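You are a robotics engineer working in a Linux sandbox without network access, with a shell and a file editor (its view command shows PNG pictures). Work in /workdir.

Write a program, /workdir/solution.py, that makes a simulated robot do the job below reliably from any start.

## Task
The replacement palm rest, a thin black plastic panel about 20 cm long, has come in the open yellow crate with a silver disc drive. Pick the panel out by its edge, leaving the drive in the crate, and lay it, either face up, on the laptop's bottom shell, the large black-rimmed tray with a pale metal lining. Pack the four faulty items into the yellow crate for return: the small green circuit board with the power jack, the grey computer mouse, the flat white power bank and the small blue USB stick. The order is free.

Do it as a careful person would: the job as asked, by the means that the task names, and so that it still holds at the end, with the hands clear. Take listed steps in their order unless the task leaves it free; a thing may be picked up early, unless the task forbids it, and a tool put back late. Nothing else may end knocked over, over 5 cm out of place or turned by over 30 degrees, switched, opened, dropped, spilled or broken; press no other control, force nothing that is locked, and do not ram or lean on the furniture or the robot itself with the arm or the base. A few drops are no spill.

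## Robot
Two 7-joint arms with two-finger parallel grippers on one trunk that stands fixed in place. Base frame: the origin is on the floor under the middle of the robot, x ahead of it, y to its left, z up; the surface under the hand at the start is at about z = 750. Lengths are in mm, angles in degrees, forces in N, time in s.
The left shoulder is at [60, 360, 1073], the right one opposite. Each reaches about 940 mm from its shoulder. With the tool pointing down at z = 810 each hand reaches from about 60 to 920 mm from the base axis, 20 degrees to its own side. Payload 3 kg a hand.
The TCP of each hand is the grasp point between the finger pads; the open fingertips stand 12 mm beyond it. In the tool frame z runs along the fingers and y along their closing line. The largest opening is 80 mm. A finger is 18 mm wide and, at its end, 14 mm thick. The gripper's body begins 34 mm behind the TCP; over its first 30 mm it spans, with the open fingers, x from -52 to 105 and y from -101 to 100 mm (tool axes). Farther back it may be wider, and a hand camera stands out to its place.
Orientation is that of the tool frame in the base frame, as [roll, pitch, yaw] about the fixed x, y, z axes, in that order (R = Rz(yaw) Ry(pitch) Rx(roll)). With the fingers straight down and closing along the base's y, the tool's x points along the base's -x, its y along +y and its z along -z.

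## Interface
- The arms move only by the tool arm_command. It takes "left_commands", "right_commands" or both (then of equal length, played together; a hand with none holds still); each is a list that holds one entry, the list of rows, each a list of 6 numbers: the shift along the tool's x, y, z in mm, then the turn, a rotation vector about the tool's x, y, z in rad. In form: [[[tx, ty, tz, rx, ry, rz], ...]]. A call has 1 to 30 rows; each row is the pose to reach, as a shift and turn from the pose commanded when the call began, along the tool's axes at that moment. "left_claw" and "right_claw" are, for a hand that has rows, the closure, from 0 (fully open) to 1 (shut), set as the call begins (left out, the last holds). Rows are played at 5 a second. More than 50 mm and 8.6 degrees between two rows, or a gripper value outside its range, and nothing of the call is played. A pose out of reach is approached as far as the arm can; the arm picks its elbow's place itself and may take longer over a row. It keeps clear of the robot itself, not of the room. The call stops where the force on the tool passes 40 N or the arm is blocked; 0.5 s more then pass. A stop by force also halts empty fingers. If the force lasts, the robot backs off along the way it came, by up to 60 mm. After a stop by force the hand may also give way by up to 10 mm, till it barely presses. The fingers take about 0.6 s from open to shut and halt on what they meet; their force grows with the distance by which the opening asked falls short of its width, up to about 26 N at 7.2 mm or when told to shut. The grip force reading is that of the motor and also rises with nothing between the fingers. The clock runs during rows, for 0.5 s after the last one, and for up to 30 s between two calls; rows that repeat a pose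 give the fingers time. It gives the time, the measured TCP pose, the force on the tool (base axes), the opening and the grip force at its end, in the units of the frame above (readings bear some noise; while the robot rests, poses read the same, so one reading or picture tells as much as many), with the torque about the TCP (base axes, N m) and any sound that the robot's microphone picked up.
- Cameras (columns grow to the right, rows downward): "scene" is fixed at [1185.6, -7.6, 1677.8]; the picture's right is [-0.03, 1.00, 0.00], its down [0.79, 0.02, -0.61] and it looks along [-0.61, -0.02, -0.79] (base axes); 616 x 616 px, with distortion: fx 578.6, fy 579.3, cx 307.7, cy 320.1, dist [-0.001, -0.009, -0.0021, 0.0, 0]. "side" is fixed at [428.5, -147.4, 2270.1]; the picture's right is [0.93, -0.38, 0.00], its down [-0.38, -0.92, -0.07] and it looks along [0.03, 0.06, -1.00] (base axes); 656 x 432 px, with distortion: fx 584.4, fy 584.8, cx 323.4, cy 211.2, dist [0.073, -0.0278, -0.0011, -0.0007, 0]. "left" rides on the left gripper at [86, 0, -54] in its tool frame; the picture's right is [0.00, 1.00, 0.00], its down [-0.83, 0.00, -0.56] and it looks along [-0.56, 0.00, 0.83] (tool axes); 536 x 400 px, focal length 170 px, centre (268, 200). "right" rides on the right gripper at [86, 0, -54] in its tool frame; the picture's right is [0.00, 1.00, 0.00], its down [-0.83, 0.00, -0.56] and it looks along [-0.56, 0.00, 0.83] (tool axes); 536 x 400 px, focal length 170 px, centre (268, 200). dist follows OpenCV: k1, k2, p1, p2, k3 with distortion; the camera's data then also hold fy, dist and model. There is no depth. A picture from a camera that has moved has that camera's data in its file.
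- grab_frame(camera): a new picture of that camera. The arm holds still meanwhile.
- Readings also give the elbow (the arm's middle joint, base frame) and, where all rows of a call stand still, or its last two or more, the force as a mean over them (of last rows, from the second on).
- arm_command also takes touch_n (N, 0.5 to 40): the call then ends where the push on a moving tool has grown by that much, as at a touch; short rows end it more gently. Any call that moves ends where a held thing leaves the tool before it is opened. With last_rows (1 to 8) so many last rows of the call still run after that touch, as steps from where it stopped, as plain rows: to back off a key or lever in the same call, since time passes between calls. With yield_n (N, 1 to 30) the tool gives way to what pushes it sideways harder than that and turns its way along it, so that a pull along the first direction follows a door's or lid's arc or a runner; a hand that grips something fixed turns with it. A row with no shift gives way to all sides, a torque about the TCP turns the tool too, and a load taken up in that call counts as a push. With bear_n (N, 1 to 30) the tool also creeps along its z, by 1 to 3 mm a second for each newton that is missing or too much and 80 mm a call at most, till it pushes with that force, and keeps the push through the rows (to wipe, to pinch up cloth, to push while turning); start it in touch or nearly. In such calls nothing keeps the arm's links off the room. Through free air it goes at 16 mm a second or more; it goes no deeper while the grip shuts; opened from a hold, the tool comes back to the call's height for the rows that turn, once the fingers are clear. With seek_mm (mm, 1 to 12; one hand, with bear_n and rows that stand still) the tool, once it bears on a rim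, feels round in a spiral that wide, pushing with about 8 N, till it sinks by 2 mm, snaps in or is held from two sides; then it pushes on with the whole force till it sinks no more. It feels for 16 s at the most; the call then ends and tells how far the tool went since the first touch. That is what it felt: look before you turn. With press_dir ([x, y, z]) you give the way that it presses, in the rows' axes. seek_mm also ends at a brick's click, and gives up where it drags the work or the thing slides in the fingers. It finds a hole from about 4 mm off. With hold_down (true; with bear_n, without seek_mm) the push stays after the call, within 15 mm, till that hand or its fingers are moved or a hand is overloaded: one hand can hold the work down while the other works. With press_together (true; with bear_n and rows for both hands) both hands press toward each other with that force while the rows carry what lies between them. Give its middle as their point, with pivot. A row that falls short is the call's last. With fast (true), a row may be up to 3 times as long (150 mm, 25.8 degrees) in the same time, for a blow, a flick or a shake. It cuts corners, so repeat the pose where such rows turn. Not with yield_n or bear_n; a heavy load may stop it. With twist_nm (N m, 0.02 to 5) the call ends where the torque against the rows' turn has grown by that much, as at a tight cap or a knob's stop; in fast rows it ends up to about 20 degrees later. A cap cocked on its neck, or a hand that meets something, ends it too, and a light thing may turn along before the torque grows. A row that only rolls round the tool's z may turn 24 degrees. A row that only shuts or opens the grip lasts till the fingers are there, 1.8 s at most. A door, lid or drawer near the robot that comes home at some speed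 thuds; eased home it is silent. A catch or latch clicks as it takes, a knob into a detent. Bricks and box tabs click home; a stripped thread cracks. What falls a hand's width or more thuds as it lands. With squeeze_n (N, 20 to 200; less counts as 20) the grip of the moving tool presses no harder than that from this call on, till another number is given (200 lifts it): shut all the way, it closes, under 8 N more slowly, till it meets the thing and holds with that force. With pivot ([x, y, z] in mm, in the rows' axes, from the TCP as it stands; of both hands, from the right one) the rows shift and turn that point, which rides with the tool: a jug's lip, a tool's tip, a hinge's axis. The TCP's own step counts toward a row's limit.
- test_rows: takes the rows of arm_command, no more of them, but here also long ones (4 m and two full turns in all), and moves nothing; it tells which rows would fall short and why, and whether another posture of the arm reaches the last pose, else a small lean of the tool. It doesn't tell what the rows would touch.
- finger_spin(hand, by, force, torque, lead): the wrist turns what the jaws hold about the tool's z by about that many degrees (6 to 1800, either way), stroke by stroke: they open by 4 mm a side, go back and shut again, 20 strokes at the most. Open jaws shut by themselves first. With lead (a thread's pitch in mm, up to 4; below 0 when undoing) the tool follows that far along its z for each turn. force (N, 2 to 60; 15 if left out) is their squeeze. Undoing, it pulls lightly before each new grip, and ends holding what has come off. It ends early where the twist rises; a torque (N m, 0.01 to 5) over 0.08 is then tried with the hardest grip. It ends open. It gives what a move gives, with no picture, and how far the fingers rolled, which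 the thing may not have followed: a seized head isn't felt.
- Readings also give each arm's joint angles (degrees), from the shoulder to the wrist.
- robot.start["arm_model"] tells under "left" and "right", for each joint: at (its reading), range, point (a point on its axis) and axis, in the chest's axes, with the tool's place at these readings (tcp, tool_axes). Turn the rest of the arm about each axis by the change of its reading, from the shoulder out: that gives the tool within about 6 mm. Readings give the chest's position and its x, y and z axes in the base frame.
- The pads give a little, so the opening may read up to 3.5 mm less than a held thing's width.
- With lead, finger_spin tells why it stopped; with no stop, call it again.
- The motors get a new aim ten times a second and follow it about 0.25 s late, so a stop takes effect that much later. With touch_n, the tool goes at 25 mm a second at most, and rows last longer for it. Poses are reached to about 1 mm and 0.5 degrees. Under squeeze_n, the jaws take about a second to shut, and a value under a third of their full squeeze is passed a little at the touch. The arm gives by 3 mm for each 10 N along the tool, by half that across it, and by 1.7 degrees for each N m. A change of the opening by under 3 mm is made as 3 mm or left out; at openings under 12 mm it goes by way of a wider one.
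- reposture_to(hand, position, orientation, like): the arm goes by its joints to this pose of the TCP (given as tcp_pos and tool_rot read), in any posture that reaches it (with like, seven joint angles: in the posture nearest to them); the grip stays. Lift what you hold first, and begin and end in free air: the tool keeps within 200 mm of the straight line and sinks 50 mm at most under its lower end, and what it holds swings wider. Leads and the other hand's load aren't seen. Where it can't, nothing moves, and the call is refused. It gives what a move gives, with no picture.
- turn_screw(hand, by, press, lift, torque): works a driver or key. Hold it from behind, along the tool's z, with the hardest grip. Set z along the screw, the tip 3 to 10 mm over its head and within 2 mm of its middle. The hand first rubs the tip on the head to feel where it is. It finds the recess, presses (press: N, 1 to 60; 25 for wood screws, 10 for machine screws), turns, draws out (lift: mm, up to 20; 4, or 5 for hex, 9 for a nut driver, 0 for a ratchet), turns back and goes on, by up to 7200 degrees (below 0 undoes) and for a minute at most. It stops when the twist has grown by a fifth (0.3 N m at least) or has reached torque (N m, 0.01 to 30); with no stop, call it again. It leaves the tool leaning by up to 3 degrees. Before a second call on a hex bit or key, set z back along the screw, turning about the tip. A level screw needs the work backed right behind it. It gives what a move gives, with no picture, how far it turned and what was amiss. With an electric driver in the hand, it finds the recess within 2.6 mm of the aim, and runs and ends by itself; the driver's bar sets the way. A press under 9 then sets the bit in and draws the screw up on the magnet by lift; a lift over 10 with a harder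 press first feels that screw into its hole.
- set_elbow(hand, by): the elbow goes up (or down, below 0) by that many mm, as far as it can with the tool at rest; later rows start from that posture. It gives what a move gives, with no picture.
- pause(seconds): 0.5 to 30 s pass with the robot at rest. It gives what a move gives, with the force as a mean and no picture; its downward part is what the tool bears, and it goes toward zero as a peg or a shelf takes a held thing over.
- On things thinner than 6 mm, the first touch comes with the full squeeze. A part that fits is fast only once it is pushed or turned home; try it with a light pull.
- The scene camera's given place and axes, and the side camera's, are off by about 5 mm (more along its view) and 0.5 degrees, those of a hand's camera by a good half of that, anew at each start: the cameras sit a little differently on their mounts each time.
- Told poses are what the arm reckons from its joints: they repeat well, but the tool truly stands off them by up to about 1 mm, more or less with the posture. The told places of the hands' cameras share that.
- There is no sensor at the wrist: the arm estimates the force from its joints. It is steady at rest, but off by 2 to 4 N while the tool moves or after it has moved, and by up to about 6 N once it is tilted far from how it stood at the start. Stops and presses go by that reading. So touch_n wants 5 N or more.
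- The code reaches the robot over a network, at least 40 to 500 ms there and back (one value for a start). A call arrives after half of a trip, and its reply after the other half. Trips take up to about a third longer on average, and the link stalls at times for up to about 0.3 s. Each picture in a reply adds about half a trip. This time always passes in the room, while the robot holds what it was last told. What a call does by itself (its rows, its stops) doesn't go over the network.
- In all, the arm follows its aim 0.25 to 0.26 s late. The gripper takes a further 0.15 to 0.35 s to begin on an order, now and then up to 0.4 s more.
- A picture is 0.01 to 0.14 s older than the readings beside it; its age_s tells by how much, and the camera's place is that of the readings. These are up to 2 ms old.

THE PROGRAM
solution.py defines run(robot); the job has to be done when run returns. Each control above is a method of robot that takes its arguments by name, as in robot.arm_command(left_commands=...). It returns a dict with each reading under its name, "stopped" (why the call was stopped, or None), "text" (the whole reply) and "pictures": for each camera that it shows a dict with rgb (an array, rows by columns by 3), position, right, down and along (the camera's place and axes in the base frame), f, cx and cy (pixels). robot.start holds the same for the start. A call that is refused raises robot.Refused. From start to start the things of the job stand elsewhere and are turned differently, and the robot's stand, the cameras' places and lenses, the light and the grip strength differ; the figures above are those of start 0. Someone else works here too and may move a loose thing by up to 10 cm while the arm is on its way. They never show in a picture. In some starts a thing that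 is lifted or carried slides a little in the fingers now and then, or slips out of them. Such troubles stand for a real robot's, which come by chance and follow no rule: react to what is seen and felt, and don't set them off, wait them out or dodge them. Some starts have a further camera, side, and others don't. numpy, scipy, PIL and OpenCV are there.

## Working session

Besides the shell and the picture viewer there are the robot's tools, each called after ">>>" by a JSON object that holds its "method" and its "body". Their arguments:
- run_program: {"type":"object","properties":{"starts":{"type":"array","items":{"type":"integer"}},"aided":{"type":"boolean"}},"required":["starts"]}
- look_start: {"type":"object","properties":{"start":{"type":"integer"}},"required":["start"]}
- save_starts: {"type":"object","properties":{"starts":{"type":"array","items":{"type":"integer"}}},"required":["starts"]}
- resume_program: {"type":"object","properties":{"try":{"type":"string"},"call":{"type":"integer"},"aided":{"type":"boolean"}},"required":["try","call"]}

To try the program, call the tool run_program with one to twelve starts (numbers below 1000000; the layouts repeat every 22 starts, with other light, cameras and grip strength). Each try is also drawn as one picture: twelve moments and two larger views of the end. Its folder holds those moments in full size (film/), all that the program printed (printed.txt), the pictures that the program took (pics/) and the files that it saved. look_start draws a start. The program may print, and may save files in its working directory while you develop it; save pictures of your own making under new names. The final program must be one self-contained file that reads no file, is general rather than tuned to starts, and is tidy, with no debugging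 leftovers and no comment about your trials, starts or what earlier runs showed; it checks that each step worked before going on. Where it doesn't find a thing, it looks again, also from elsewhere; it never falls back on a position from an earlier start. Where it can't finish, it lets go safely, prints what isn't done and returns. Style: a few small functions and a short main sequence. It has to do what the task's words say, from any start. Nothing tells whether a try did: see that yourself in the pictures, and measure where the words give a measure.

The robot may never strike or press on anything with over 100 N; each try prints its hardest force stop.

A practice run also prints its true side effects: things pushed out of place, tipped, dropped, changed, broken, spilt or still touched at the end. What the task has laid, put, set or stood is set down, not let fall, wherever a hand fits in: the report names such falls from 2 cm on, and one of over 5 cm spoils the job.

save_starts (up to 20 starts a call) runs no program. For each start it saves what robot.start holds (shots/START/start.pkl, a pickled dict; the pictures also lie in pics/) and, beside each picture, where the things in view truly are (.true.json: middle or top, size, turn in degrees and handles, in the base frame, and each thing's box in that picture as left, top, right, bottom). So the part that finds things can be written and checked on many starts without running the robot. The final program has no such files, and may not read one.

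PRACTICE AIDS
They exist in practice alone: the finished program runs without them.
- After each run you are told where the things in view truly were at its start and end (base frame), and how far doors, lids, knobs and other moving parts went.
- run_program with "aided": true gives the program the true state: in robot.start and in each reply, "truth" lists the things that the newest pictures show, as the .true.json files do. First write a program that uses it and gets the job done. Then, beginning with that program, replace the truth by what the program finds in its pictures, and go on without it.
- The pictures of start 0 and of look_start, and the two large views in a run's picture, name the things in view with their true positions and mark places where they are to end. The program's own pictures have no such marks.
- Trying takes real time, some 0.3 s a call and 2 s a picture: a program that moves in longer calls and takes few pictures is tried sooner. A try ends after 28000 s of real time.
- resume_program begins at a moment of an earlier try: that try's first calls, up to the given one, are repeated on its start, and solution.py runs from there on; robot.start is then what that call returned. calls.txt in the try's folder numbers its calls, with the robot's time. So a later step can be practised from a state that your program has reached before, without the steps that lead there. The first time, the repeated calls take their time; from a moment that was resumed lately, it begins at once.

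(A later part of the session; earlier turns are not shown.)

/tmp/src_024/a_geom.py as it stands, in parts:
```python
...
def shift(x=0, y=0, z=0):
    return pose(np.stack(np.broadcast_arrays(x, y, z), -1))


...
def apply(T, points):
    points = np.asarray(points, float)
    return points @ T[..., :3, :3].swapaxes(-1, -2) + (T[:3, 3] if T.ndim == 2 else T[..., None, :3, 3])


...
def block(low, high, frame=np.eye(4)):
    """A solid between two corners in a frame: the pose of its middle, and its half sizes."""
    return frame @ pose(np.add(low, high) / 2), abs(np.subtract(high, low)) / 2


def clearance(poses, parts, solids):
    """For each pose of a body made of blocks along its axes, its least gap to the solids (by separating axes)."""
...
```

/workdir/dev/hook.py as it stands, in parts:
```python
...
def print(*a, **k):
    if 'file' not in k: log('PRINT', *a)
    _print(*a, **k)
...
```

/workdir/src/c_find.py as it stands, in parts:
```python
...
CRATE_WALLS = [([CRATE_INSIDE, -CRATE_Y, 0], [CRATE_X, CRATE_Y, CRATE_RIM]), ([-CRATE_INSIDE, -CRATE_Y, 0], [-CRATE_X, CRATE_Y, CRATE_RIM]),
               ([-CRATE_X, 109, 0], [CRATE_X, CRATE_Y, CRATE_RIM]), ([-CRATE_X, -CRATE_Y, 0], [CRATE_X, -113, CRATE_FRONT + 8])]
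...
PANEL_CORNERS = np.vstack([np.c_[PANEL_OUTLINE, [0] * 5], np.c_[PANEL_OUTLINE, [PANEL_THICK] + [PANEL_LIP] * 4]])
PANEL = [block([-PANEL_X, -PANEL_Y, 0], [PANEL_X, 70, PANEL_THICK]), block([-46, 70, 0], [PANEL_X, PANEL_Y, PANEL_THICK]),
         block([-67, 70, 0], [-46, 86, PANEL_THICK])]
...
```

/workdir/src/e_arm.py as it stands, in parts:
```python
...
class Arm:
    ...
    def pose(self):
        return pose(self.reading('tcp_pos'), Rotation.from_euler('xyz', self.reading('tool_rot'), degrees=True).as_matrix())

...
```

```bash
cd /workdir; cat src/f_panel.py src/g_pack.py
```

```text
# ---------------------------------------------------------------- what is known of the bench

@dataclass
class Scene:
    """Where things were last seen: the crate, the panel and the drive on that; flat things by their shape;
    and what is in or beside the crate, as solids in its frame."""
    crate: np.ndarray = None
    panel: np.ndarray = None
    drive: np.ndarray = None
    places: dict = field(default_factory=dict)
    packed: dict = field(default_factory=dict)
    beside: list = field(default_factory=list)
    panel_taken: bool = False

    def walls(self):
        return [block(low, high, self.crate) for low, high in CRATE_WALLS + self.beside]

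    def solids(self, but=None):
        return [BENCH, *self.walls(), *(shape.solid(T) for shape, T in self.places.items() if shape is not but)]

    def gap(self, points):
        """How far each point is from the crate's walls, as seen from above."""
        return np.min([norm((abs(apply(inv(T), points)) - half)[..., :2].clip(0), axis=-1) for T, half in self.walls()], 0)

    def in_crate(self, points):
        return np.all(abs(apply(inv(self.crate), points))[..., :2] < [CRATE_X, CRATE_Y], -1)

    def outside(self, points):
        return ~self.in_crate(points)

    def panel_is_laid(self):
        return abs(self.panel[2, 2]) > 0.98 and np.all(abs(offset(self.places[SHELL], self.panel)[:3]) < [62, 35, 60])


# ---------------------------------------------------------------- the panel

# A frame on each edge of the panel, x pointing out and z out of the lipped face; then the same from the plain face.
# Along the first stands a row of clips, which the drive can't slide over.
EDGES = spin(Z, 90.0 * np.arange(4)) @ shift([PANEL_X, PANEL_Y] * 2)
EDGES = np.concatenate([EDGES, EDGES @ shift(z=PANEL_THICK) @ spin(X, 180)])
# Across the crate, height and tilt of the panel's lower edge, as the drive is eased down the far wall to the floor.
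RAMP = np.array([(59, 150, 0), (59, 120, 8), (59, 100, 14), (58, 86, 20), (54, 60, 33), (49, 35, 46), (42, 10, 56), (0, 7, 70), (-40, 7, 80), (-40, 150, 80)])
# The strips between the panel's window and its edges that the fingers can span: direction, middle and width.
STRIPS = [(0, 63, -11, 51), (180, 58, 11, 61), (270, 68, 5, 66)]
PANEL_OPENING, SHELL_FLOOR, CARRY = 32, 22, 1100
SHELL_PARTS = [([-168, -118, 0], [168, 118, SHELL_FLOOR]), *(([x, -118, 0], [x + 6, 118, 35]) for x in (-168, 162)),
               *(([-168, y, 0], [168, y + 6, 35]) for y in (-118, 112))]


def ramp(crate, edge, wall, keys=RAMP, swing=0):
    """The panel's poses on the ramp; with a swing it starts out turned toward one end of the crate, to spare the arm's reach."""
    across, height, tilt = keys.T
    skew = np.interp(tilt, [0, 25], [swing, 0])
    foot = shift(across - 1.5 * abs(skew), -swing * (edge % 2), height + 0.6 * abs(skew)) @ spin(Z, skew) @ spin(Y, tilt)
    return crate @ spin(Z, wall) @ foot @ inv(EDGES[edge])


def way_out(keys, edge):
    """The last of the ramp's poses; over the lipped edge the panel leaves corner last, to pass the drive's eject button."""
    if edge % 4 != 1:
        return [*keys]
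    corner = pose([*PANEL_OUTLINE[2], 0])
    askew = shift(6) @ corner @ spin(Z, -14) @ inv(corner)
    return [*keys[:-1], shift(z=30) @ keys[-2] @ askew, keys[-1] @ askew]


def panel_routes(scene):
    """Ways to take the panel away and leave the drive: each as the panel's key poses and a cost."""
    crate, panel = scene.crate, scene.panel
    edges = inv(crate) @ panel @ EDGES
    upward = np.nonzero(edges[:, 2, 2] > 0)[0]
    if abs(panel[2, 2]) > 0.9:
        if scene.drive is None:
            return [([panel, shift(z=60) @ panel], 0)]
        routes = []
        for edge, wall, swing, lift in itertools.product(upward[upward > 0], (0, 180), (0, -18, 18), (22, 70, 120)):
            keys, lifted = way_out(ramp(crate, edge, wall, swing=swing), edge), shift(z=lift) @ panel
            cost = 0.08 * lift + 0.03 * norm(offset(panel, keys[0])[3:]) + (3, 6, 3, 0)[edge % 4] + 0.4 * abs(swing)
            if clearance(path_through(keys, 20, 6), PANEL, scene.walls()).min() > 2:
                routes.append(([panel, lifted, raised(keys[0], lifted[2, 3]), *keys], cost))
        return routes
    edge = upward[edges[upward, 2, 3].argmin()]
    foot, wall = edges[edge, :3, 3], 180 * (edges[edge, 0, 0] < 0)
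    if scene.in_crate(apply(crate, foot)):
        behind = RAMP[RAMP[:, 0] < max(foot[0] * np.cos(np.radians(wall)) - 15, -30)][-3:]
        behind[:, 1] = behind[:, 1].clip(foot[2])
        return [([panel, shift(z=3) @ panel, *way_out(ramp(crate, edge, wall, behind), edge)], 0)]
    slope = -(crate @ edges[edge])[:3, 0]
    return [([panel, pose(10 * unit(slope + Z)) @ panel, pose(160 / slope[2] * slope) @ panel], 0)]


def panel_grips():
    """Pinches all round the panel's edge, as tool poses in its frame, and their costs."""
    edge, along, angle, depth, roll = combinations(range(4), np.arange(-90, 91, 15), np.arange(-60, 61, 10), [11, 20], [-90, 90])
    grips = EDGES[edge.astype(int)] @ shift(-depth, along, PANEL_THICK / 2) @ spin(Z, angle) @ spin(Y, -90) @ spin(Z, roll)
    pads = np.float32(apply(grips, [[-8, 0, -2], [8, 0, -2], [0, 0, 10]])[..., :2])
    inside = np.array([[cv2.pointPolygonTest(np.float32(PANEL_OUTLINE), point, True) for point in pad] for pad in pads]).min(1)
    good = (inside > 3) & (clearance(grips, hand(PANEL_OPENING), PANEL) > 5)
    return grips[good], (0.06 * abs(along) + 0.08 * abs(angle) + 0.5 * (9 - inside).clip(0) + 0.3 * (depth - 11))[good]


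def panel_paths(scene):
    """Tool paths that come down beside the panel, pinch it and take it away, with their costs, grips and routes."""
    grips, grip_costs = panel_grips()
    near = scene.panel @ grips @ shift(z=-40)
    inward = np.concatenate([raised(near, HIGH)[:, None], blend(raised(near, HIGH), near, 8), blend(near, scene.panel @ grips, 3)], 1)
    load = [] if scene.drive is None else [DRIVE.solid(scene.drive)]
    way_in = clearance(inward, hand(PANEL_OPENING - 4), scene.solids() + load).min(1)
    paths, costs, plans = [], [], []
    for keys, cost in panel_routes(scene):
        outward, room = path_through(keys, 25, 8)[None] @ grips[:, None], way_in.copy()
        for poses in outward.swapaxes(0, 1)[::-1]:
            free = room > 2
            room[free] = np.minimum(room[free], clearance(poses[free], hand(PANEL_THICK), scene.solids()))
        for n in np.nonzero(room > 2)[0]:
            paths.append(np.concatenate([inward[n], outward[n]]))
            costs.append(cost + grip_costs[n] + 1.5 * (10 - min(room[n], 10)))
            plans.append((grips[n], keys, room[n]))
    return paths, costs, plans


def lay_paths(scene, grip):
    """Tool paths that stand the panel's far edge on the shell, then lower its near edge on the open lower finger."""
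    far = (EDGES[:4, :3, 0] @ grip[:3, 2]).argmax()
    depth, paths, costs = 2 * (PANEL_X, PANEL_Y)[far % 2], [], []
    for edge, yaw, aside, tilt in itertools.product((far, far + 4), (0, 90, 180, 270), (0, -40, 40), (30, 40)):
        foot, held = scene.places[SHELL] @ shift(aside, 0, SHELL_FLOOR) @ spin(Z, yaw) @ shift(depth / 2 - 6), inv(EDGES[edge]) @ grip
        standing, down = foot @ spin(Y, tilt) @ held, -np.sign(held[2, 1])
        tip = shift(0, 40 * down, 12)
        low = foot @ shift(18 - depth, np.clip(held[1, 3], -50, 50), 25) @ spin(Y, 55 + 90) @ spin(Z, -90 * down)
        release = path_through([standing @ tip, low, foot @ shift(-36) @ inv(foot) @ low], 20, 8) @ inv(tip)
        way_down = blend(raised(standing, CARRY), standing, 10)
        path = np.concatenate([raised(standing, CARRY)[None], way_down, release, blend(release[-1], raised(release[-1], 1000), 5)])
        room = min(clearance(way_down, hand(PANEL_THICK), scene.solids()).min(), clearance(path[11:], hand(80), scene.solids(but=SHELL)).min())
        paths.append(path)
        costs.append(0.15 * abs(aside) + 0.3 * (tilt - 30) + 2 * (yaw % 180 > 0) + (15 - min(room, 15)) if room > 3 else np.inf)
    return paths, costs


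def take_panel(arms, scene):
    """Pinch the panel's edge and take it away from the crate and the drive; gives the arm and its grip."""
    paths, costs, plans = panel_paths(scene)
    arm, n = approach(arms, paths, costs, scene.solids())
    path, arm.way_back = paths[n], None
    arm.grip(PANEL_OPENING)
    arm.follow([path[7]])
    if arm.feel(path[8:12:3]):
        raise Setback('something is in the way to the panel')
    if not 5 < arm.grip(0) < 16:
        raise Setback('the fingers missed the panel')
    scene.panel_taken = True
    arm.follow(path[12:], 13, 2.5)
    return arm, plans[n][0]


def lay_panel(arm, scene, grip):
    paths, costs = lay_paths(scene, grip)
    path = paths[approach([arm], paths, costs, scene.solids())[1]]
    arm.follow([shift(z=45) @ path[10]])
    arm.feel([shift(z=-4) @ path[10]])
    if arm.width < 5:
        raise Setback('the panel slipped out')
    arm.grip(80)
    arm.follow(path[12:-5], 8, 3)
    arm.follow(path[-1:])


def shift_paths(scene):
    """Tool paths that take the lying panel by a strip between its edge and its window and lay it in the middle of the shell;
    with their costs and the strip's width."""
    shell, face = scene.places[SHELL], np.sign(scene.panel[2, 2])
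    solids = scene.solids(but=SHELL) + [block(low, high, shell) for low, high in SHELL_PARTS]
    paths, costs, widths = [], [], []
    for (side, out, along, width), roll, pitch, yaw in itertools.product(STRIPS, (90, 270), (-15, 0, 15, 30, 42), (0, 180)):
        grip = shift(out, along * face, 7 * abs(np.sin(np.radians(pitch))) - 3) @ spin(Z, roll) @ DOWN @ spin(Y, pitch) @ shift(z=-12)
        start = scene.panel @ shift(z=PANEL_THICK / 2) @ spin(Z, side) @ spin(X, 90 - 90 * face) @ grip
        end, near = shell @ shift(z=SHELL_FLOOR + 2) @ spin(Z, yaw) @ grip, pose(35 * face * scene.panel[:3, 2]) @ start
        keys = np.array([raised(near, HOVER), near, start, shift(z=100) @ start, shift(z=130) @ end, shift(z=30) @ end, end])
        paths.append(np.concatenate([keys[:1], *blend(keys[:-1], keys[1:], 6)]))
        room = clearance(paths[-1][:-6], hand(80), solids).min()
        costs.append(0.3 * width + 0.15 * abs(pitch) - 3 * min(room, 6) if room > -5 else np.inf)
        widths.append(width)
    return paths, costs, widths


def shift_panel(arms, scene):
    paths, costs, widths = shift_paths(scene)
    arm, n = approach(arms, paths, costs, scene.solids())
    _, near, start, *carry, end = paths[n][::6]
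    arm.follow([near])
    arm.feel([start])
    arm.way_back = paths[n][:11:-1]
    if abs(arm.grip(0) - widths[n]) > 8:
        raise Setback('the fingers missed the panel')
    arm.follow(carry, 20, 5)
    arm.feel([end])
    arm.grip(min(arm.width + 16, 80))
    arm.follow([shift(z=40) @ arm.pose, raised(arm.pose, HOVER)], 20)
    arm.grip(80)


def prop_drive(arms, scene):
    """Where the drive leans on the panel outside the crate, push its foot in so far that the crate's wall will hold it up."""
    x, y, _ = apply(inv(scene.crate), scene.drive[:3, 3])
    wall = scene.crate @ shift(np.sign(x) * CRATE_X, y) @ spin(Z, 180 * (x > 0))
    start, end = (wall @ shift(-out, 0, 7) @ DOWN @ spin(Y, -20) @ shift(z=-12) for out in (135, 68))
    arm, _ = approach(arms, [path_through([raised(start, HOVER + 50), start, end], 30, 8)], [0], scene.solids())
    arm.grip(0)
    arm.follow([shift(z=25) @ start])
    arm.feel([start])
    arm.feel([end])
    arm.follow([start, raised(start, HOVER + 50)], 20)
    arm.grip(80)
    scene.beside = [([np.sign(x) * CRATE_X, y - 75, 0], [np.sign(x) * (CRATE_X + 65), y + 75, CRATE_RIM - 10])]

# ---------------------------------------------------------------- the faulty items

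def level_under(points, solids, margin=0):
    """The height in the crate of whatever lies under each point, or within a margin of it."""
    level = np.full(points.shape[:-1], CRATE_FLOOR)
    for T, half in solids:
        over = np.all(abs(apply(inv(T), points))[..., :2] < half[:2] + margin, -1)
        level = np.where(over, np.maximum(level, T[2, 3] + half[2]), level)
    return level


@functools.cache
def deepest_poses(opening):
    """Tool poses in the crate's frame with the gripper along it and the camera over a side wall, each as deep as it goes."""
    wall, across, along, pitch = combinations([0, 180], np.arange(-20, 45, 4), np.arange(-71, 2, 6), [0, 8, 16, 24])
    tools, heights = shift(y=along) @ spin(Z, wall) @ shift(-across) @ DOWN @ spin(Y, pitch), np.arange(18, 80, 2)[:, None]
    walls = [(T, half + [3, 2, 0]) for T, half in (block(low, high) for low, high in CRATE_WALLS)]
    floor = ((clearance(shift(z=heights) @ tools, hand(opening), walls) < 0.5) * heights).max(0) + 2
    return (shift(z=floor.clip(18)) @ tools)[floor < 78]


def stow_paths(scene, shape, grips):
    """For each grip, the best tool path down into the crate with the camera over either side wall; and their costs."""
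    _, half = shape.solid(np.eye(4))
    opening = min(round(2 * half @ abs(grips[0, :3, 1])) + 8, 80)
    tools, packed = deepest_poses(opening), scene.packed.values()
    places, fingers = tools @ inv(grips)[:, None], apply(tools, grid([-10, 10], [-opening / 2 - 17, opening / 2 + 17], [12]).reshape(-1, 3))
    corners = apply(places, grid([-1, -0.5, 0, 0.5, 1], [-1, 0, 1], [0, 2]).reshape(-1, 3) * half)
    middles, under = (places @ pose(half * Z))[..., :3, 3], level_under(corners, packed)
    early = np.maximum((under - corners[..., 2]).max(-1), (level_under(fingers, packed) - fingers[..., 2]).max(-1)).clip(0)
    fall, room = middles[..., 2] + early - half[2] - level_under(middles, packed), CRATE_INSIDE - abs(corners[..., 0]).max(-1)
    tight, slopes = half[0] > CRATE_INSIDE - 5, np.degrees(np.arcsin(places[..., 2, 0]))
    cost = 0.2 * fall + (fall - 17).clip(0) + 0.1 * abs(slopes) + 0.25 * under.max(-1) + 0.15 * np.ptp(under, axis=-1)
    across, along = (33, -65) if half[0] < 40 else (0, 0)
    cost += 0.3 * abs(abs(middles[..., 0]) - across) + 0.25 * abs(middles[..., 1] - along)
    cost[room < (-1.5 if tight else 5)] = np.inf
    best = np.stack([np.argsort(np.where(side * tools[:, 0, 0] > 0, cost, np.inf))[:, :10] for side in (-1, 1)], 1)
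    chosen = np.arange(len(grips))[:, None, None], best
    steeper = tight * (np.copysign(np.maximum(abs(slopes[chosen]), 34), slopes[chosen]) - slopes[chosen])
    entries = places[chosen] @ pose(half * Z) @ spin(Y, -steeper) @ pose(-half * Z) @ grips[:, None, None]
    spare = np.maximum(early[chosen], (level_under(corners[chosen], packed, 10) - corners[chosen][..., 2]).max(-1)) + 6
    entries, ends = scene.crate @ shift(z=spare + 1.2 * abs(steeper)) @ entries, scene.crate @ tools[best]
    paths = np.concatenate([blend(raised(entries, HOVER), entries, 6), blend(entries, shift(z=spare) @ ends, 2), ends[..., None, :, :]], -3)
    way_in = clearance(paths[..., 2:8, :, :], hand(opening), scene.walls()).min(-1)
    cost = np.where(way_in > 2, cost[chosen] + (5 - way_in).clip(0), np.inf)
    return paths[(*np.indices(cost.shape[:2]), cost.argmin(-1))][:, :, 3:], cost.min(-1)


def carry_paths(scene, shape, starts, ends, grips):
    """Tool paths from one place to above another, bowed away from the robot and the bench's edge, that hold the thing
    no higher than need be to pass the others and the crate's rim."""
    bow = (460 - (starts + ends)[:, 0, 3] / 2).clip(0, 0.35 * norm((ends - starts)[:, :2, 3], axis=1))
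    tools = shift(np.outer(bow, np.sin(np.linspace(0, np.pi, 15)))) @ np.concatenate([starts[:, None], blend(starts, ends, 14)], 1)
    lowest = apply(tools @ inv(grips)[:, None], grid([-1, 1], [-1, 1], [0]).reshape(-1, 3) * shape.solid(np.eye(4))[1])[..., 2].min(-1)
    wanted = np.interp(scene.gap(tools[..., :3, 3]), [125, 200], [TABLE + CRATE_RIM + 22, TABLE + 55])
    return shift(z=wanted - np.minimum(lowest, tools[..., 2, 3] - 15)) @ tools


def pack_paths(scene, shape):
    """Tool paths that come down round the thing, carry it and lower it into the crate; their costs; and its width in each grip."""
    paths, costs, widths = [], [], []
    place = scene.places[shape]
    for quarter, width, length in ((0, shape.width, shape.length), (90, shape.length + shape.plug, shape.width)):
        if width > 70:
            continue
        reach = np.clip(length / 2 - max(9, 1.4 * shape.radius), 0, 30)
        yaw, along, pitch = combinations([quarter, quarter + 180], np.linspace(-reach, reach, 1 + 2 * int(reach / 7)), [-12, 0, 15, 30, 45])
        tips = spin(Z, yaw) @ shift(along, 0, max(2.5, shape.height - 41) + 9 * abs(np.sin(np.radians(pitch))))
        aims = DOWN @ spin(Y, pitch) @ shift(z=-12)
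        stows, stowing = stow_paths(scene, shape, tips @ aims)
        for skew in (0, -15, 15, -30, 30) if width < 45 and length < 70 else (0, -10, 10) if width < 65 else (0,):
            tools = place @ tips @ spin(Z, skew) @ aims
            ways = np.concatenate([raised(tools, HOVER)[:, None], blend(raised(tools, HOVER), tools, 8)], 1)
            parts = hand(min(width + 30, 80))
            room = np.minimum(clearance(ways, parts, scene.solids(but=shape)[1:]).min(1), 3 * clearance(tools, parts, [shape.solid(place)]) + (width > 45) * abs(skew))
            cost = 0.12 * abs(pitch) + 0.1 * abs(along) + 0.3 * abs(skew) + 0.08 * quarter + (15 - room).clip(0)
            cost[(room < 3) | (clearance(tools, parts, [BENCH]) < 2)] = np.inf
            for side in (0, 1):
                carries = carry_paths(scene, shape, tools, stows[:, side, 0], tips @ aims)
                paths += list(np.concatenate([ways, blend(tools, carries[:, 0], 3)[:, :2], carries, stows[:, side]], 1))
                costs += list(cost + stowing[:, side] + 0.02 * norm(offset(tools, stows[:, side, 0])[:, 3:], axis=1))
                widths += [width] * len(tools)
    return paths, costs, widths


def pick(arms, scene, shape):
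    """Grip a thing on the bench; gives the arm and its path from there into the crate."""
    paths, costs, widths = pack_paths(scene, shape)
    arm, n = approach(arms, paths, costs, scene.solids())
    tool, width, play = paths[n][8], widths[n], 8 + 0.55 * shape.height
    arm.follow([shift(z=min(shape.height, 45) + 15) @ tool], 25)
    place, score = find_shape([arm.view()], shape, scene.places[shape], (play, 12), angles=(-5, 0, 5))
    if arm.doubt < 2 and (score < 0.3 * shape.sure or np.any(abs(offset(place, scene.places[shape])) > [play, 7, 1, 1, 1, 8])):
        raise Setback(f'the {shape.name} has moved')
    if width < 50:
        arm.grip(width + 30)
    if arm.feel([tool]) and arm.pose[2, 3] > tool[2, 3] + 3:
        raise Setback(f'the fingers came down on something beside the {shape.name}')
    arm.way_back, squeeze = paths[n][:7:-1], max(width - 18, 0)
    if not squeeze + 5 < arm.grip(squeeze) < width + 10:
        raise Setback(f'the fingers missed the {shape.name}')
    return arm, paths[n][11:]


def stow(arm, scene, shape, path):
    """Carry the held thing over the crate, lower it until it rests or the hand goes no deeper, and let it go."""
    held, (above, entry, level, end) = arm.width, path[[14, -4, -2, -1]]
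    arm.follow(path[:15], 30, 8)
    if arm.doubt < 2 and crate_has_moved(arm, scene):
        raise Setback('the crate has moved')
    arm.feel([entry, level, end])
    if arm.pose[2, 3] > TABLE + CRATE_RIM - 25:
        raise Setback(f'the {shape.name} caught on the way into the crate')
    if arm.width < min(held - 8, held / 2):
        raise Slip(f'the {shape.name} slipped out')
    del scene.places[shape]
    arm.grip(min(arm.width + 10, 80))
    arm.follow([shift(z=10) @ arm.pose, raised(shift(z=10) @ entry, arm.pose[2, 3] + 10), above], 20, 5)
    arm.grip(80)


def drag_paths(scene, shape):
    """Tool paths that set the shut fingers on top of the thing and draw it along the bench into the open; and their costs."""
    place, others = scene.places[shape], scene.solids(but=shape)[1:]
    heading, far = combinations(range(0, 360, 15), [50, 80, 110, 140])
    moves = pose(far[:, None] * turn(Z, heading)[:, :, 0])
    ends, sweep = (moves @ place)[:, :3, 3], clearance(blend(place, moves @ place, 6), [shape.solid(np.eye(4))], others)
    cost = (130 - scene.gap(ends)).clip(0) + 0.5 * (50 - sweep[:, -1]) + 2 * (5 - sweep).clip(0).sum(1) + 0.1 * far
    cost[abs(ends[:, 0] - 450) > max(abs(place[0, 3] - 450) + 5, 70)] = np.inf
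    along, across, yaw, pitch = combinations([-0.25, 0, 0.25], [-0.2, 0, 0.2], range(0, 360, 30), [-15, 0, 30, 55])
    tips = place @ shift(along * shape.length, across * shape.width, shape.height)
    tools = tips @ spin(Z, yaw) @ DOWN @ spin(Y, pitch) @ shift(9 * np.sign(pitch), 0, -12)
    paths, costs = [], []
    for n in np.argsort(cost)[:3]:
        ways = np.concatenate([raised(tools, HOVER)[:, None], blend(raised(tools, HOVER), tools, 8), blend(tools, moves[n] @ tools, 5)], 1)
        room = clearance(ways, hand(0), [BENCH, *others]).min(1)
        paths += list(ways)
        costs += list(np.where(room > 2, 0.2 * cost[n] + 20 * abs(along) + 30 * abs(across) + 0.08 * abs(pitch) + (8 - room).clip(0), np.inf))
    return paths, costs


def drag(arms, scene, shape):
    """Draw a thing that the hand can't get round away from what is in the way."""
    paths, costs = drag_paths(scene, shape)
    arm, n = approach(arms, paths, costs, scene.solids())
    start, arm.way_back = paths[n][8], None
    move = paths[n][-1] @ inv(start)
    arm.grip(0)
    arm.follow([shift(z=20) @ start], 25)
    if arm.feel([shift(z=-0.6 * shape.height) @ start]):
        pressed = shift(z=-2.5) @ arm.pose
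        arm.follow([pressed, move @ pressed], 8)
        scene.places[shape] = move @ scene.places[shape]
    arm.let_go()
```

```bash
cd /workdir; cat src/h_main.py; cat dev/hook.py; cat dev/lg dev/rv.py dev/env.py
```

```text
# ---------------------------------------------------------------- looking for things

def survey(arms, scene):
    """Look the bench over, calibrating the hand cameras on the way, and note where things seem to be."""
    views = []
    for arm in arms:
        pictures = [arm.robot.start['pictures'][arm.name]]
        for x, y, distance, elevation, azimuth in ((450, 330, 450, 84, 0), (720, 120, 400, 62, -15), (450, 40, 420, 76, -30)):
            aim(arm, [x, arm.side * y, TABLE], distance, elevation, arm.side * azimuth)
            pictures.append(arm.picture())
        arm.mount = camera_mount(pictures)
        views += [View(picture, arm.mount) for picture in pictures[1:]]
    scene.crate, support = find_crate(views)
    if support < 4:
        raise Setback('the crate is not to be seen')
    for shape in (SHELL, *ITEMS):
        plane, span = (shift(780, 0, TABLE), (220, 250)) if shape is SHELL else (shift(480, 0, TABLE), (300, 680))
        place, score = find_shape(views, shape, plane, span, scene.outside)
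        if score > 0.8 * shape.sure:
            scene.places[shape] = place
    place, score = find_shape(views, DRIVE, scene.crate, (260, 300), lambda points: scene.outside(points) & (points[..., 0] < 560))
    if score > 1.7 * DRIVE.sure:
        scene.places[DRIVE] = place


def look(arm, target, distance, elevation, azimuth):
    """A list with the view of the target from about there, or an empty one if the arm can't get there."""
    try:
        aim(arm, target, distance, elevation, azimuth)
        return [arm.view()]
    except Setback:
        if arm.state['stopped']:
            raise
        return []


def locate_crate(arms, scene):
    """Find the crate from several sides, and from others if need be; gives the views."""
    for aside in (0, 25, -25):
        views = [view for arm in arms for distance, elevation, azimuth in ((320, 66, 10), (320, 80, -50), (340, 56, -95))
                 for view in look(arm, apply(scene.crate, 100 * Z), distance, elevation, arm.side * azimuth + aside)]
        crate, support = find_crate(views) if len(views) > 1 else (None, 0)
        if support > 8:
            scene.crate = crate
            return views
    raise Setback('the crate is not to be seen')


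def crate_has_moved(arm, scene):
    crate, support = fit_crate([arm.view()], scene.crate)
    moved = support < 8 or np.any(abs(offset(crate, scene.crate)) > [4, 6, 1, 1, 1, 2.5])
    if moved:
        locate_crate([arm], scene)
    return moved


def upper_face(panel):
    return panel @ (shift(z=PANEL_THICK) if panel[2, 2] > 0 else spin(X, 180))


def locate_panel(arms, scene):
    """Find the panel on, in or at the crate, and the drive on it; tells whether the panel is there."""
    views = locate_crate(arms[::-1], scene)
    panel, support = find_panel(views, scene.crate)
    if abs(panel[2, 2]) < 0.99:
        face = upper_face(panel)
        for arm in arms:
            views += look(arm, face[:3, 3], 280, 58, np.degrees(np.arctan2(-face[1, 2], -face[0, 2])) - 20 * arm.side)
        panel, support = find_panel(views, scene.crate)
    if support < 22 or gap_to_crate(scene.crate, panel[None])[0] > 12:
        return False
    place, score = find_shape(views, DRIVE, upper_face(panel), (50, 50), angles=range(0, 90, 3))
    scene.panel, scene.drive = panel, place if score > DRIVE.sure else None
    return True


def search(arms, scene, shape, spot):
    """Look at one spot of the bench for a flat thing; gives its likeliest place there, the score and its shape."""
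    views = look(arms[int(spot[1] < scene.crate[1, 3])], [*spot, TABLE], 250 + shape.length / 2, 76, 0)
    limit = scene.places[SHELL][0, 3] - 30 if shape in ITEMS and SHELL in scene.places else np.inf
    if not views:
        return None, 0, shape
    return find_lying(views, shape, shift(*spot, TABLE), (200, 200), lambda points: scene.outside(points) & (points[..., 0] < limit))


def locate(arms, scene, shape, expected, looks=9):
    """Look for a flat thing where it was or is expected, and then at ever farther spots; gives the shape it is found in, if any."""
    for lie in (shape, ON_ITS_SIDE.get(shape)):
        expected = scene.places.pop(lie, expected)
    spots = grid([420, 680], [-450, -150, 150, 450]).reshape(-1, 2)
    for spot in [expected[:2, 3], *spots[np.argsort(norm(spots - expected[:2, 3], axis=1))]][:looks]:
        place, score, lie = search(arms, scene, shape, spot)
        if score > 0.6 * shape.sure and norm(place[:2, 3] - spot) > (100 if lie is shape and score > 1.3 * shape.sure else 30):
            place, score, lie = search(arms, scene, shape, place[:2, 3])
        if score > shape.sure:
            scene.places[lie] = place
            return lie
    return None


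def locate_lying_panel(arms, scene, looks):
    """Look for the panel on the shell, then on the bench; unless it lies well, find just how it lies. Tells whether it was seen."""
    if not locate(arms, scene, PALM_REST, scene.places[SHELL], looks):
        return False
    scene.panel, scene.drive = scene.places.pop(PALM_REST), None
    if scene.panel_is_laid():
        return True
    spot, arm = scene.panel[:3, 3], min(arms, key=lambda arm: arm.pose[2, 3])
    views = [view for elevation, azimuth in ((80, 0), (62, -55), (62, 55)) for view in look(arm, spot, 300, elevation, azimuth)]
    scene.panel, support = find_fallen_panel(views, scene.crate, spot[:2]) if len(views) > 1 else (None, 0)
    return support > 35


def see_packed(arms, scene, shape):
    """Look into the crate for a thing and note where it lies; tells whether it is there."""
    arm = min(arms, key=lambda arm: arm.pose[2, 3])
    views = look(arm, apply(scene.crate, [0, -25, 20]), 290, 82, np.degrees(np.arctan2(-arm.pose[1, 0], -arm.pose[0, 0])))
    for view in views:
        view.hue[view.sat < 0.2], view.sat[view.sat < 0.2] = 205, 0.04
    finds = [find_lying(views, shape, scene.crate @ shift(z=level), (50, 100)) for level in (4, 20, 40) if views]
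    place, score, lie = max(finds, key=lambda find: find[1], default=(None, 0, shape))
    if score < 0.6 * shape.sure:
        return False
    place = inv(scene.crate) @ place
    place[2, 3] = level_under(place[:3, 3], scene.packed.values())
    scene.packed[shape] = lie.solid(place)
    return True


# ---------------------------------------------------------------- the job

def fetch_panel(arms, scene):
    """Take the panel to the shell, after making the drive safe if it leans on the panel outside the crate."""
    outside, lying = scene.outside(scene.panel[:3, 3]), abs(scene.panel[2, 2]) > 0.8
    if outside and lying and scene.drive is None:
        with contextlib.suppress(NoWay):
            return shift_panel(arms, scene)
    if outside and not lying and scene.drive is not None and not scene.beside:
        prop_drive(arms, scene)
        if not locate_panel(arms, scene):
            raise Setback('the panel is not to be seen')
    arm, grip = take_panel(arms, scene)
    lay_panel(arm, scene, grip)


def move_panel(arms, scene):
    """Get the panel onto the shell, from wherever it is by now."""
    if SHELL not in scene.places and not locate(arms, scene, SHELL, shift(300) @ scene.crate):
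        raise Setback('the shell is not to be seen')
    if not (scene.panel_taken and locate_lying_panel(arms, scene, 2) or locate_panel(arms, scene) or locate_lying_panel(arms, scene, 9)):
        raise Setback('the panel is not to be seen')
    if not scene.panel_is_laid():
        fetch_panel(arms, scene)
        if not (locate_lying_panel(arms, scene, 1) and scene.panel_is_laid()):
            raise Setback('the panel is not seen lying well on the shell')


def check_drive(arms, scene):
    locate_crate([arms[int(scene.crate[1, 3] < 0)]], scene)
    if not see_packed(arms, scene, DRIVE):
        print('The drive is not seen lying in the crate; it is left where it is.')


def pack(arms, scene, shape):
    """Get a thing into the crate; it may be there already, if it has slipped out over it."""
    if arms[0].doubt:
        locate_crate([min(arms, key=lambda arm: arm.pose[2, 3])], scene)
    if lie := locate(arms, scene, shape, scene.crate):
        try:
            arm, path = pick(arms, scene, lie)
        except NoWay:
            drag(arms, scene, lie)
            raise Setback(f'the {shape.name} had to be drawn into the open first')
        stow(arm, scene, lie, path)
    if not see_packed(arms, scene, shape):
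        raise Setback(f'the {shape.name} is not seen in the crate')


def attempt(job, arms, *details):
    """Try a job several times, with ever more variety in the choice of ways; tells whether it was done."""
    doubts = [0, 1, 1, 1, 8, 16, 24]
    for _ in range(14):
        for arm in arms:
            arm.doubt = doubts[0]
        try:
            job(arms, *details)
            return True
        except Setback as setback:
            print(f'Setback: {setback}')
            doubts = doubts if isinstance(setback, Slip) else doubts[1:]
        for arm in arms:
            with contextlib.suppress(Setback):
                arm.let_go()
        if not doubts:
            break
    return False


def run(robot):
    arms, scene = [Arm(robot, 'left'), Arm(robot, 'right')], Scene()
    arms[0].other, arms[1].other = arms[::-1]
    if not attempt(survey, arms, scene):
        print('Not done: anything, as the crate was not found.')
        return
    if not attempt(move_panel, arms, scene):
        print('Not done: laying the panel on the shell.')
    attempt(check_drive, arms, scene)
    for shape in ITEMS:
        if not attempt(pack, arms, scene, shape):
            print(f'Not done: packing the {shape.name}.')
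    for arm in arms:
        with contextlib.suppress(Setback):
            arm.park()


# ======== development hook
import time as _time, pickle as _pickle, traceback as _tb
np.set_printoptions(precision=1, suppress=True, linewidth=200)
_L = open('log.txt', 'w'); _T0 = _time.time(); _S = {'truth': {}, 'n': 0, 'time': 0, 'pic': 0}
def log(*a): print('%6.1f %4.0f #%d' % (_S['time'], _time.time() - _T0, _S['n']), *a, file=_L, flush=True)
def _p(T): return np.r_[T[:3, 3], Rotation.from_matrix(T[:3, :3]).as_euler('xyz', degrees=True)]
_N = {'USB stick': 'usb stick', 'circuit board': 'power jack board', 'power bank': 'power bank', 'mouse': 'computer mouse', 'shell': 'laptop bottom shell', 'drive': 'disc drive'}
def _tr(n):
    t = _S['truth'].get(n); return t and (t['centre'], t.get('yaw'), t.get('tilt'))
def _inhand(o, h):
    T = pose(np.array(o[h + '_tcp_pos']), Rotation.from_euler('xyz', o[h + '_tool_rot'], degrees=True).as_matrix())
    if o[h + '_finger_force'] < 8 or o[h + '_gripper_width'] < 3: _S[h] = None; return
    c = [(norm(np.subtract(t['centre'], T[:3, 3])), t) for t in o.get('truth', []) if t['name'] in ('palm rest', 'usb stick', 'power jack board', 'power bank', 'computer mouse')]
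    if not c: return
    t = min(c, key=lambda x: x[0])[1]; r = apply(inv(T), t['centre'])
    if _S.get(h) is None or norm(r - _S[h]) > 2.5: log('      INHAND', t['name'], r, 'tilt', t['tilt']); _S[h] = r
class _Rob:
    def __init__(s, r): s.r = r; s.start = r.start; s.Refused = r.Refused; s.see(r.start)
    def see(s, o):
        for t in o.get('truth', []) or []:
            old = _S['truth'].get(t['name'])
            if old and 'centre' in t and norm(np.subtract(old['centre'], t['centre'])) > 2.5 and (t['centre'][2] < 905 or 'drive' in t['name']): log('      truth moved', t['name'], old['centre'], '->', t['centre'], t.get('yaw'), t.get('tilt'))
            if old and 'drive' in t['name'] and abs(old.get('now', 0) - t.get('now', 0)) > 0.3: log('      TRAY', t['name'], t['now'])
            _S['truth'][t['name']] = t
    def __getattr__(s, name):
        def f(**k):
            try: o = getattr(s.r, name)(**k)
            except s.r.Refused as e: log('    REFUSED', name, str(e)[:200]); raise
            _S['n'] += 1; _S['time'] = o.get('time', _S['time']); s.see(o)
            h = k.get('hand') or ('left' if 'left_commands' in k else 'right')
            if name in ('arm_command', 'reposture_to'):
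                log('     ', name[:3], h[0], len(k.get(h + '_commands', [[]])[0]), np.array(o[h + '_tcp_pos']), np.array(o[h + '_tool_rot']).round(), 'w', o[h + '_gripper_width'], 'F', o[h + '_contact_force'], 'q', np.array(o[h + '_joint angles']).round().astype(int), 'like %s' % np.round(k['like']) if 'like' in k else '', o['stopped'] or '')
                _inhand(o, h)
            elif name == 'grab_frame': _S['pic'] += 1
            else: log('     ', name, k)
            return o
        return f
def _wrap(name, show):
    g = globals(); f = g[name]
    def w(*a, **k):
        r = f(*a, **k); log(name, show(a, r)); return r
    g[name] = w
_wrap('find_crate', lambda a, r: (_p(r[0]), round(r[1], 1), _tr('parts bin')))
_wrap('find_panel', lambda a, r: (_p(r[0] @ shift(z=6.5)), round(r[1], 1), _tr('palm rest')))
_wrap('find_shape', lambda a, r: (a[1].name, _p(r[0])[[0, 1, 2, 5]], round(float(r[1]), 2), _tr(_N.get(a[1].name, 'palm rest')), 'pic', _S['pic']))
_wrap('find_flat_panel', lambda a, r: (_p(r[0])[[0, 1, 2, 5]], round(float(r[1]), 2), _tr('palm rest'), 'pic', _S['pic']))
_wrap('find_fallen_panel', lambda a, r: (_p(r[0] @ shift(z=6.5)), round(r[1], 1), _tr('palm rest'), 'pic', _S['pic']))
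_wrap('see_packed', lambda a, r: (a[2].name, r))
_wrap('take_panel', lambda a, r: (r[1][:2, 3], r[1][:2, 2]))
_wrap('pick', lambda a, r: (r[0].name, a[2].width, offset(a[1].places[a[2]] @ DOWN, r[0].pose)))
_wrap('camera_mount', lambda a, r: r)
_wrap('best_ways', lambda a, r: (len(a[1]), len(r), r and (round(r[0][0], 1), round(float(a[2][r[0][1]]), 1), r[0][2].name, r[0][3] is not None)))
_fc = fit_crate
def fit_crate(v, g):
    r = _fc(v, g)
    if len(v) == 1: log('fit_crate', offset(g, r[0]), round(r[1], 1), _p(r[0])[[0, 1, 5]], _tr('parts bin'))
    return r
_print = print
def print(*a, **k):
    if 'file' not in k: log('PRINT', *a)
    _print(*a, **k)
_run = run
def run(robot):
    try: _run(_Rob(robot))
    except Exception: log(_tb.format_exc()); _print(_tb.format_exc()[-600:])
    _print('sim %.0f s, real %.0f s' % (_S['time'], _time.time() - _T0))
#!/bin/bash
# lg RUN [grep -v pattern]
sed 's/stopped in row/row/; s/: the force on the tool changed.*/ TOUCH/; s/np.float64//g; s/array//g; s/\.0\([],]\)/\1/g; s/  */ /g' /workdir/runs/$1/log.txt | grep -v -e 'best_ways (15' -e 'best_ways (1,' -e grab_frame -e 'drive tray' | cut -c1-190
from env import *
import json,re
def rview(run,name,mount=None):
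    j=json.load(open(f'/workdir/runs/{run}/pics/{name}.json')); j['rgb']=cv2.imread(f'/workdir/runs/{run}/pics/{name}.png')[:,:,::-1].copy()
    if mount is None:
        L=[l for l in open(f'/workdir/runs/{run}/log.txt') if 'camera_mount' in l]
        mount=np.array(re.findall(r'-?\d+\.\d*',L[int('right' in name)].split('camera_mount')[1]),float)
    v=View(j,mount); v.raw=j['rgb']; v.name=run+'/'+name; return v
import sys,time,pickle,glob
from ds import data,T,sheet,boxsegs
import os
for f in sorted(glob.glob('/workdir/src/*.py')): exec(compile(open(f).read(),f,'exec'))
np.set_printoptions(precision=2,suppress=True,linewidth=200)
HANDS=("left","right"); inverse=inv
def views(D):
    m={h:camera_mount([v for v in D['views'] if v['hand']==h][:4]) for h in HANDS}
    V=[]
    for v in D['views']:
        w=View(v,m[v['hand']]); w.tag=v['tag']; w.hand=v['hand']; w.raw=v['rgb']; V.append(w)
    return V
def draw(v,items,c,r=100,s=3):
    u=v.project(np.asarray(c,float)).round(); M=np.array([[s,0,-(u[0]-r)*s],[0,s,-(u[1]-r)*s]],float)
    im=cv2.warpAffine(np.clip(v.rgb*210,0,255).astype(np.uint8),M,(2*r*s,2*r*s),flags=cv2.INTER_CUBIC)
    for pts,col in items:
        p=(v.project(pts)-u+r)*s; h=cv2.convexHull(p.astype(np.float32))
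        cv2.polylines(im,[(h*16).astype(np.int32)],True,col,1,cv2.LINE_AA,4)
    return im
def shellT(t): return pose([*t['laptop bottom shell']['centre'][:2],785],turn(Z,90))
```

```bash
cd /workdir; dev/lg 026_start54 | grep -v -e ' arm ' -e ' rep ' | head -40; ls runs/026_start54/pics | head -40
```

```text
 0.0 0 #0 best_ways (25, 23, ((0.2), 0, 'left', False))
 6.1 9 #4 best_ways (25, 24, ((0.2), 0, 'left', False))
 9.6 14 #6 best_ways (25, 24, ((0.1), 0, 'left', False))
 13.9 18 #9 camera_mount [ 4.2 2.6 -3.4 0. 0. -0.2]
 13.9 19 #9 best_ways (25, 23, ((0.2), 0, 'right', False))
 22.7 31 #13 best_ways (25, 24, ((0.2), 0, 'right', False))
 26.1 34 #15 best_ways (25, 24, ((0.1), 0, 'right', False))
 30.5 39 #18 camera_mount [-1.5 -0.2 -1.1 0. 0. 0.2]
 30.5 40 #18 find_crate (([ 546.3, 52.9, 750. , 0. , 0. , -178.3]), (23.7), ([548, 52, 812], -178, 0))
 30.5 41 #18 find_shape ('shell', ([822., -14., 750., 90.]), 0.69, ([831, -17, 775], 90, 0), 'pic', 6)
 30.5 43 #18 find_shape ('USB stick', ([498., 214., 750., 63.]), 0.68, ([503, 220, 754], 63, 0), 'pic', 6)
 30.5 44 #18 find_shape ('circuit board', ([401.2, 183.2, 750. , 170. ]), 0.76, ([403, 183, 757], 170, 0), 'pic', 6)
 30.5 45 #18 find_shape ('power bank', ([476. , 341.9, 750. , 7. ]), 0.88, ([478, 343, 758], 97, 0), 'pic', 6)
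 30.5 46 #18 find_shape ('mouse', ([ 467.3, -405.7, 750. , 43. ]), 0.7, ([469, -404, 769], -47, 0), 'pic', 6)
 30.5 46 #18 find_shape ('drive', ([ 397.3, -80.7, 750. , -162.3]), 0.73, ([398, -80, 756], -162, 0), 'pic', 6)
 30.5 46 #18 best_ways (25, 23, ((0.3), 0, 'right', False))
 40.2 58 #20 best_ways (25, 21, ((0.3), 0, 'right', False))
 44.1 64 #23 best_ways (25, 24, ((0.4), 0, 'right', False))
 46.9 70 #25 best_ways (25, 24, ((0.4), 0, 'left', False))
 57.3 86 #29 best_ways (25, 24, ((0.3), 0, 'left', False))
 61.1 93 #32 best_ways (25, 24, ((0.4), 0, 'left', False))
 63.9 99 #34 find_crate (([ 545.9, 52.8, 750. , 0. , 0. , -178.7]), (35.6), ([548, 52, 812], -178, 0))
 63.9 102 #34 find_panel (([470.5, -40.3, 835.4, 176.7, -84. , 19.5]), (20.3), ([468, -41, 839], -164, 84))
 63.9 102 #34 best_ways (25, 24, ((0.7), 0, 'left', False))
 71.9 113 #36 best_ways (25, 23, ((1.0), 0, 'right', False))
 82.7 128 #40 find_panel (([468.9, -40.5, 837.2, -0.5, -84.9, 16.6]), (30.3), ([468, -41, 839], -164, 84))
 82.7 128 #40 best_ways (25, 8, ((12.4), 12, 'right', False))
 88.1 135 #42 find_flat_panel (([913., -67., 750., 96.]), 0.08, ([468, -41, 839], -164, 84), 'pic', 15)
 88.1 135 #42 best_ways (25, 24, ((0.1), 0, 'right', False))
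 91.5 138 #45 find_flat_panel (([ 867., -149., 750., 0.]), 0.07, ([468, -41, 839], -164, 84), 'pic', 16)
 91.5 138 #45 best_ways (25, 24, ((0.5), 0, 'left', False))
 102.2 153 #49 find_flat_panel (([786., 79., 779., 0.]), 0.01, ([468, -41, 839], -164, 84), 'pic', 17)
 102.2 153 #49 best_ways (25, 22, ((0.3), 0, 'right', False))
 112.2 165 #53 find_flat_panel (([220., -41., 779., 162.]), 0.17, ([468, -41, 839], -164, 84), 'pic', 18)
 112.2 165 #53 best_ways (25, 21, ((0.3), 0, 'left', False))
 121.9 173 #57 find_flat_panel (([220., 31., 779., 96.]), 0.18, ([468, -41, 839], -164, 84), 'pic', 19)
 121.9 173 #57 best_ways (25, 24, ((0.4), 0, 'right', False))
 131.5 182 #61 find_flat_panel (([ 879., -584., 750., 90.]), 0.04, ([468, -41, 839], -164, 84), 'pic', 20)
 131.5 182 #61 best_ways (25, 24, ((0.4), 0, 'left', False))
 140.4 189 #65 find_flat_panel (([504., 622., 750., 0.]), 0.02, ([468, -41, 839], -164, 84), 'pic', 21)
000_left.json
000_left.png
000_right.json
000_right.png
000_scene.json
000_scene.png
000_side.json
000_side.png
005_left.json
005_left.png
007_left.json
007_left.png
011_left.json
011_left.png
016_right.json
016_right.png
019_right.json
019_right.png
022_right.json
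022_right.png
025_right.json
025_right.png
028_right.json
028_right.png
031_right.json
031_right.png
036_left.json
036_left.png
040_left.json
040_left.png
043_left.json
043_left.png
046_left.json
046_left.png
051_right.json
051_right.png
054_right.json
054_right.png
057_right.json
057_right.png
```

```bash
cd /workdir/dev; cat > /tmp/g.py <<'E'
from env import *
def P(v): return pose(v[:3], Rotation.from_euler('xyz', v[3:], degrees=True).as_matrix())
crate=P([545.9,52.8,750,0,0,-178.7]); panel=P([468.9,-40.5,837.2,-0.5,-84.9,16.6])@shift(z=-6.5)
print(clearance(panel[None],PANEL,[block(l,h,crate) for l,h in CRATE_WALLS]))
for l,h in CRATE_WALLS: print(clearance(panel[None],PANEL,[block(l,h,crate)]))
print(apply(inv(crate),apply(panel,PANEL_CORNERS)))
E
cp /tmp/g.py t22.py; python t22.py; cd ..; dev/lg 026_start54 | grep -e find_panel -e find_crate -e PRINT
```

```text
[-12.52]
[-12.52]
[50.]
[-12.52]
[50.]
[[ 39.37 185.74 174.85]
 [ 91.13 -10.14 174.69]
 [102.66  -6.98  40.73]
 [ 98.31  24.27  -1.58]
 [ 54.55 189.89  -1.45]
 [ 48.04 188.03 175.65]
 [103.65  -6.83 175.85]
 [115.18  -3.68  41.88]
 [110.83  27.58  -0.43]
 [ 67.06 193.2   -0.29]]
 30.5 40 #18 find_crate (([ 546.3, 52.9, 750. , 0. , 0. , -178.3]), (23.7), ([548, 52, 812], -178, 0))
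 63.9 99 #34 find_crate (([ 545.9, 52.8, 750. , 0. , 0. , -178.7]), (35.6), ([548, 52, 812], -178, 0))
 63.9 102 #34 find_panel (([470.5, -40.3, 835.4, 176.7, -84. , 19.5]), (20.3), ([468, -41, 839], -164, 84))
 82.7 128 #40 find_panel (([468.9, -40.5, 837.2, -0.5, -84.9, 16.6]), (30.3), ([468, -41, 839], -164, 84))
 155.0 203 #73 PRINT Setback: the panel is not to be seen
 189.2 240 #91 find_crate (([ 546.1, 52.8, 750. , 0. , 0. , -178.7]), (36.1), ([548, 52, 812], -178, 0))
 189.2 243 #91 find_panel (([469.9, -40.7, 834.8, 176.4, -83.4, 19.9]), (20.5), ([468, -41, 839], -164, 84))
 207.1 262 #97 find_panel (([468.9, -40.4, 836.9, -0.4, -84.7, 16.4]), (28.7), ([468, -41, 839], -164, 84))
 285.8 358 #132 PRINT Setback: the panel is not to be seen
 318.6 397 #150 find_crate (([ 545.8, 52.6, 750. , 0. , 0. , -178.6]), (36.9), ([548, 52, 812], -178, 0))
 318.6 400 #150 find_panel (([470.5, -40.5, 835.5, 176.6, -83.9, 19.6]), (20.3), ([468, -41, 839], -164, 84))
 337.3 426 #156 find_panel (([468.8, -40.4, 837.1, 0.6, -84.8, 15.5]), (29.9), ([468, -41, 839], -164, 84))
 415.5 505 #190 PRINT Setback: the panel is not to be seen
 448.4 544 #208 find_crate (([ 546.3, 52.7, 750. , 0. , 0. , -178.6]), (36.1), ([548, 52, 812], -178, 0))
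 448.4 546 #208 find_panel (([456.6, -45.7, 836.5, -4.4, -76. , 20.1]), (14.7), ([468, -41, 839], -164, 84))
 466.9 570 #214 find_panel (([468.8, -40.7, 837. , -0.6, -84.7, 16.6]), (28.6), ([468, -41, 839], -164, 84))
 503.5 619 #226 PRINT Setback: dropped on purpose
 551.7 680 #255 find_crate (([ 552.3, 52.5, 750. , 0. , 0. , -176. ]), (36.3), ([553, 52, 812], -176, 0))
 551.7 683 #255 find_panel (([713.3, -40.8, 890.3, 5. , -0.8, -19.7]), (21.8), ([685, -51, 843], 161, 43))
 642.2 801 #292 PRINT Setback: the panel is not to be seen
 687.0 866 #319 find_crate (([ 552.1, 52.2, 750. , 0. , 0. , -176. ]), (35.9), ([553, 52, 812], -176, 0))
 687.0 868 #319 find_panel (([ 684.5, -64.6, 831.6, -46. , 3.5, -112.5]), (23.9), ([685, -51, 843], 161, 43))
 710.7 897 #327 find_panel (([682.7, -50.2, 843.5, 4.8, 44. , -19.1]), (36.5), ([685, -51, 843], 161, 43))
 759.4 977 #343 PRINT laid True
 778.4 991 #352 find_crate (([ 551.9, 52.8, 750. , 0. , 0. , -176. ]), (41.4), ([553, 52, 812], -176, 0))
 781.0 994 #354 PRINT The drive is not seen lying in the crate; it is left where it is.
```

```bash
cd /workdir; sed -i 's/gap_to_crate(scene.crate, panel\[None\])\[0\] > 12:/gap_to_crate(scene.crate, panel[None])[0] > 22:/' src/h_main.py; grep -n gap_to_crate src/h_main.py; ./mk src/*.py dev/hook.py; cp -r src /tmp/src_027
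```

```text
71:    if support < 22 or gap_to_crate(scene.crate, panel[None])[0] > 22:
```

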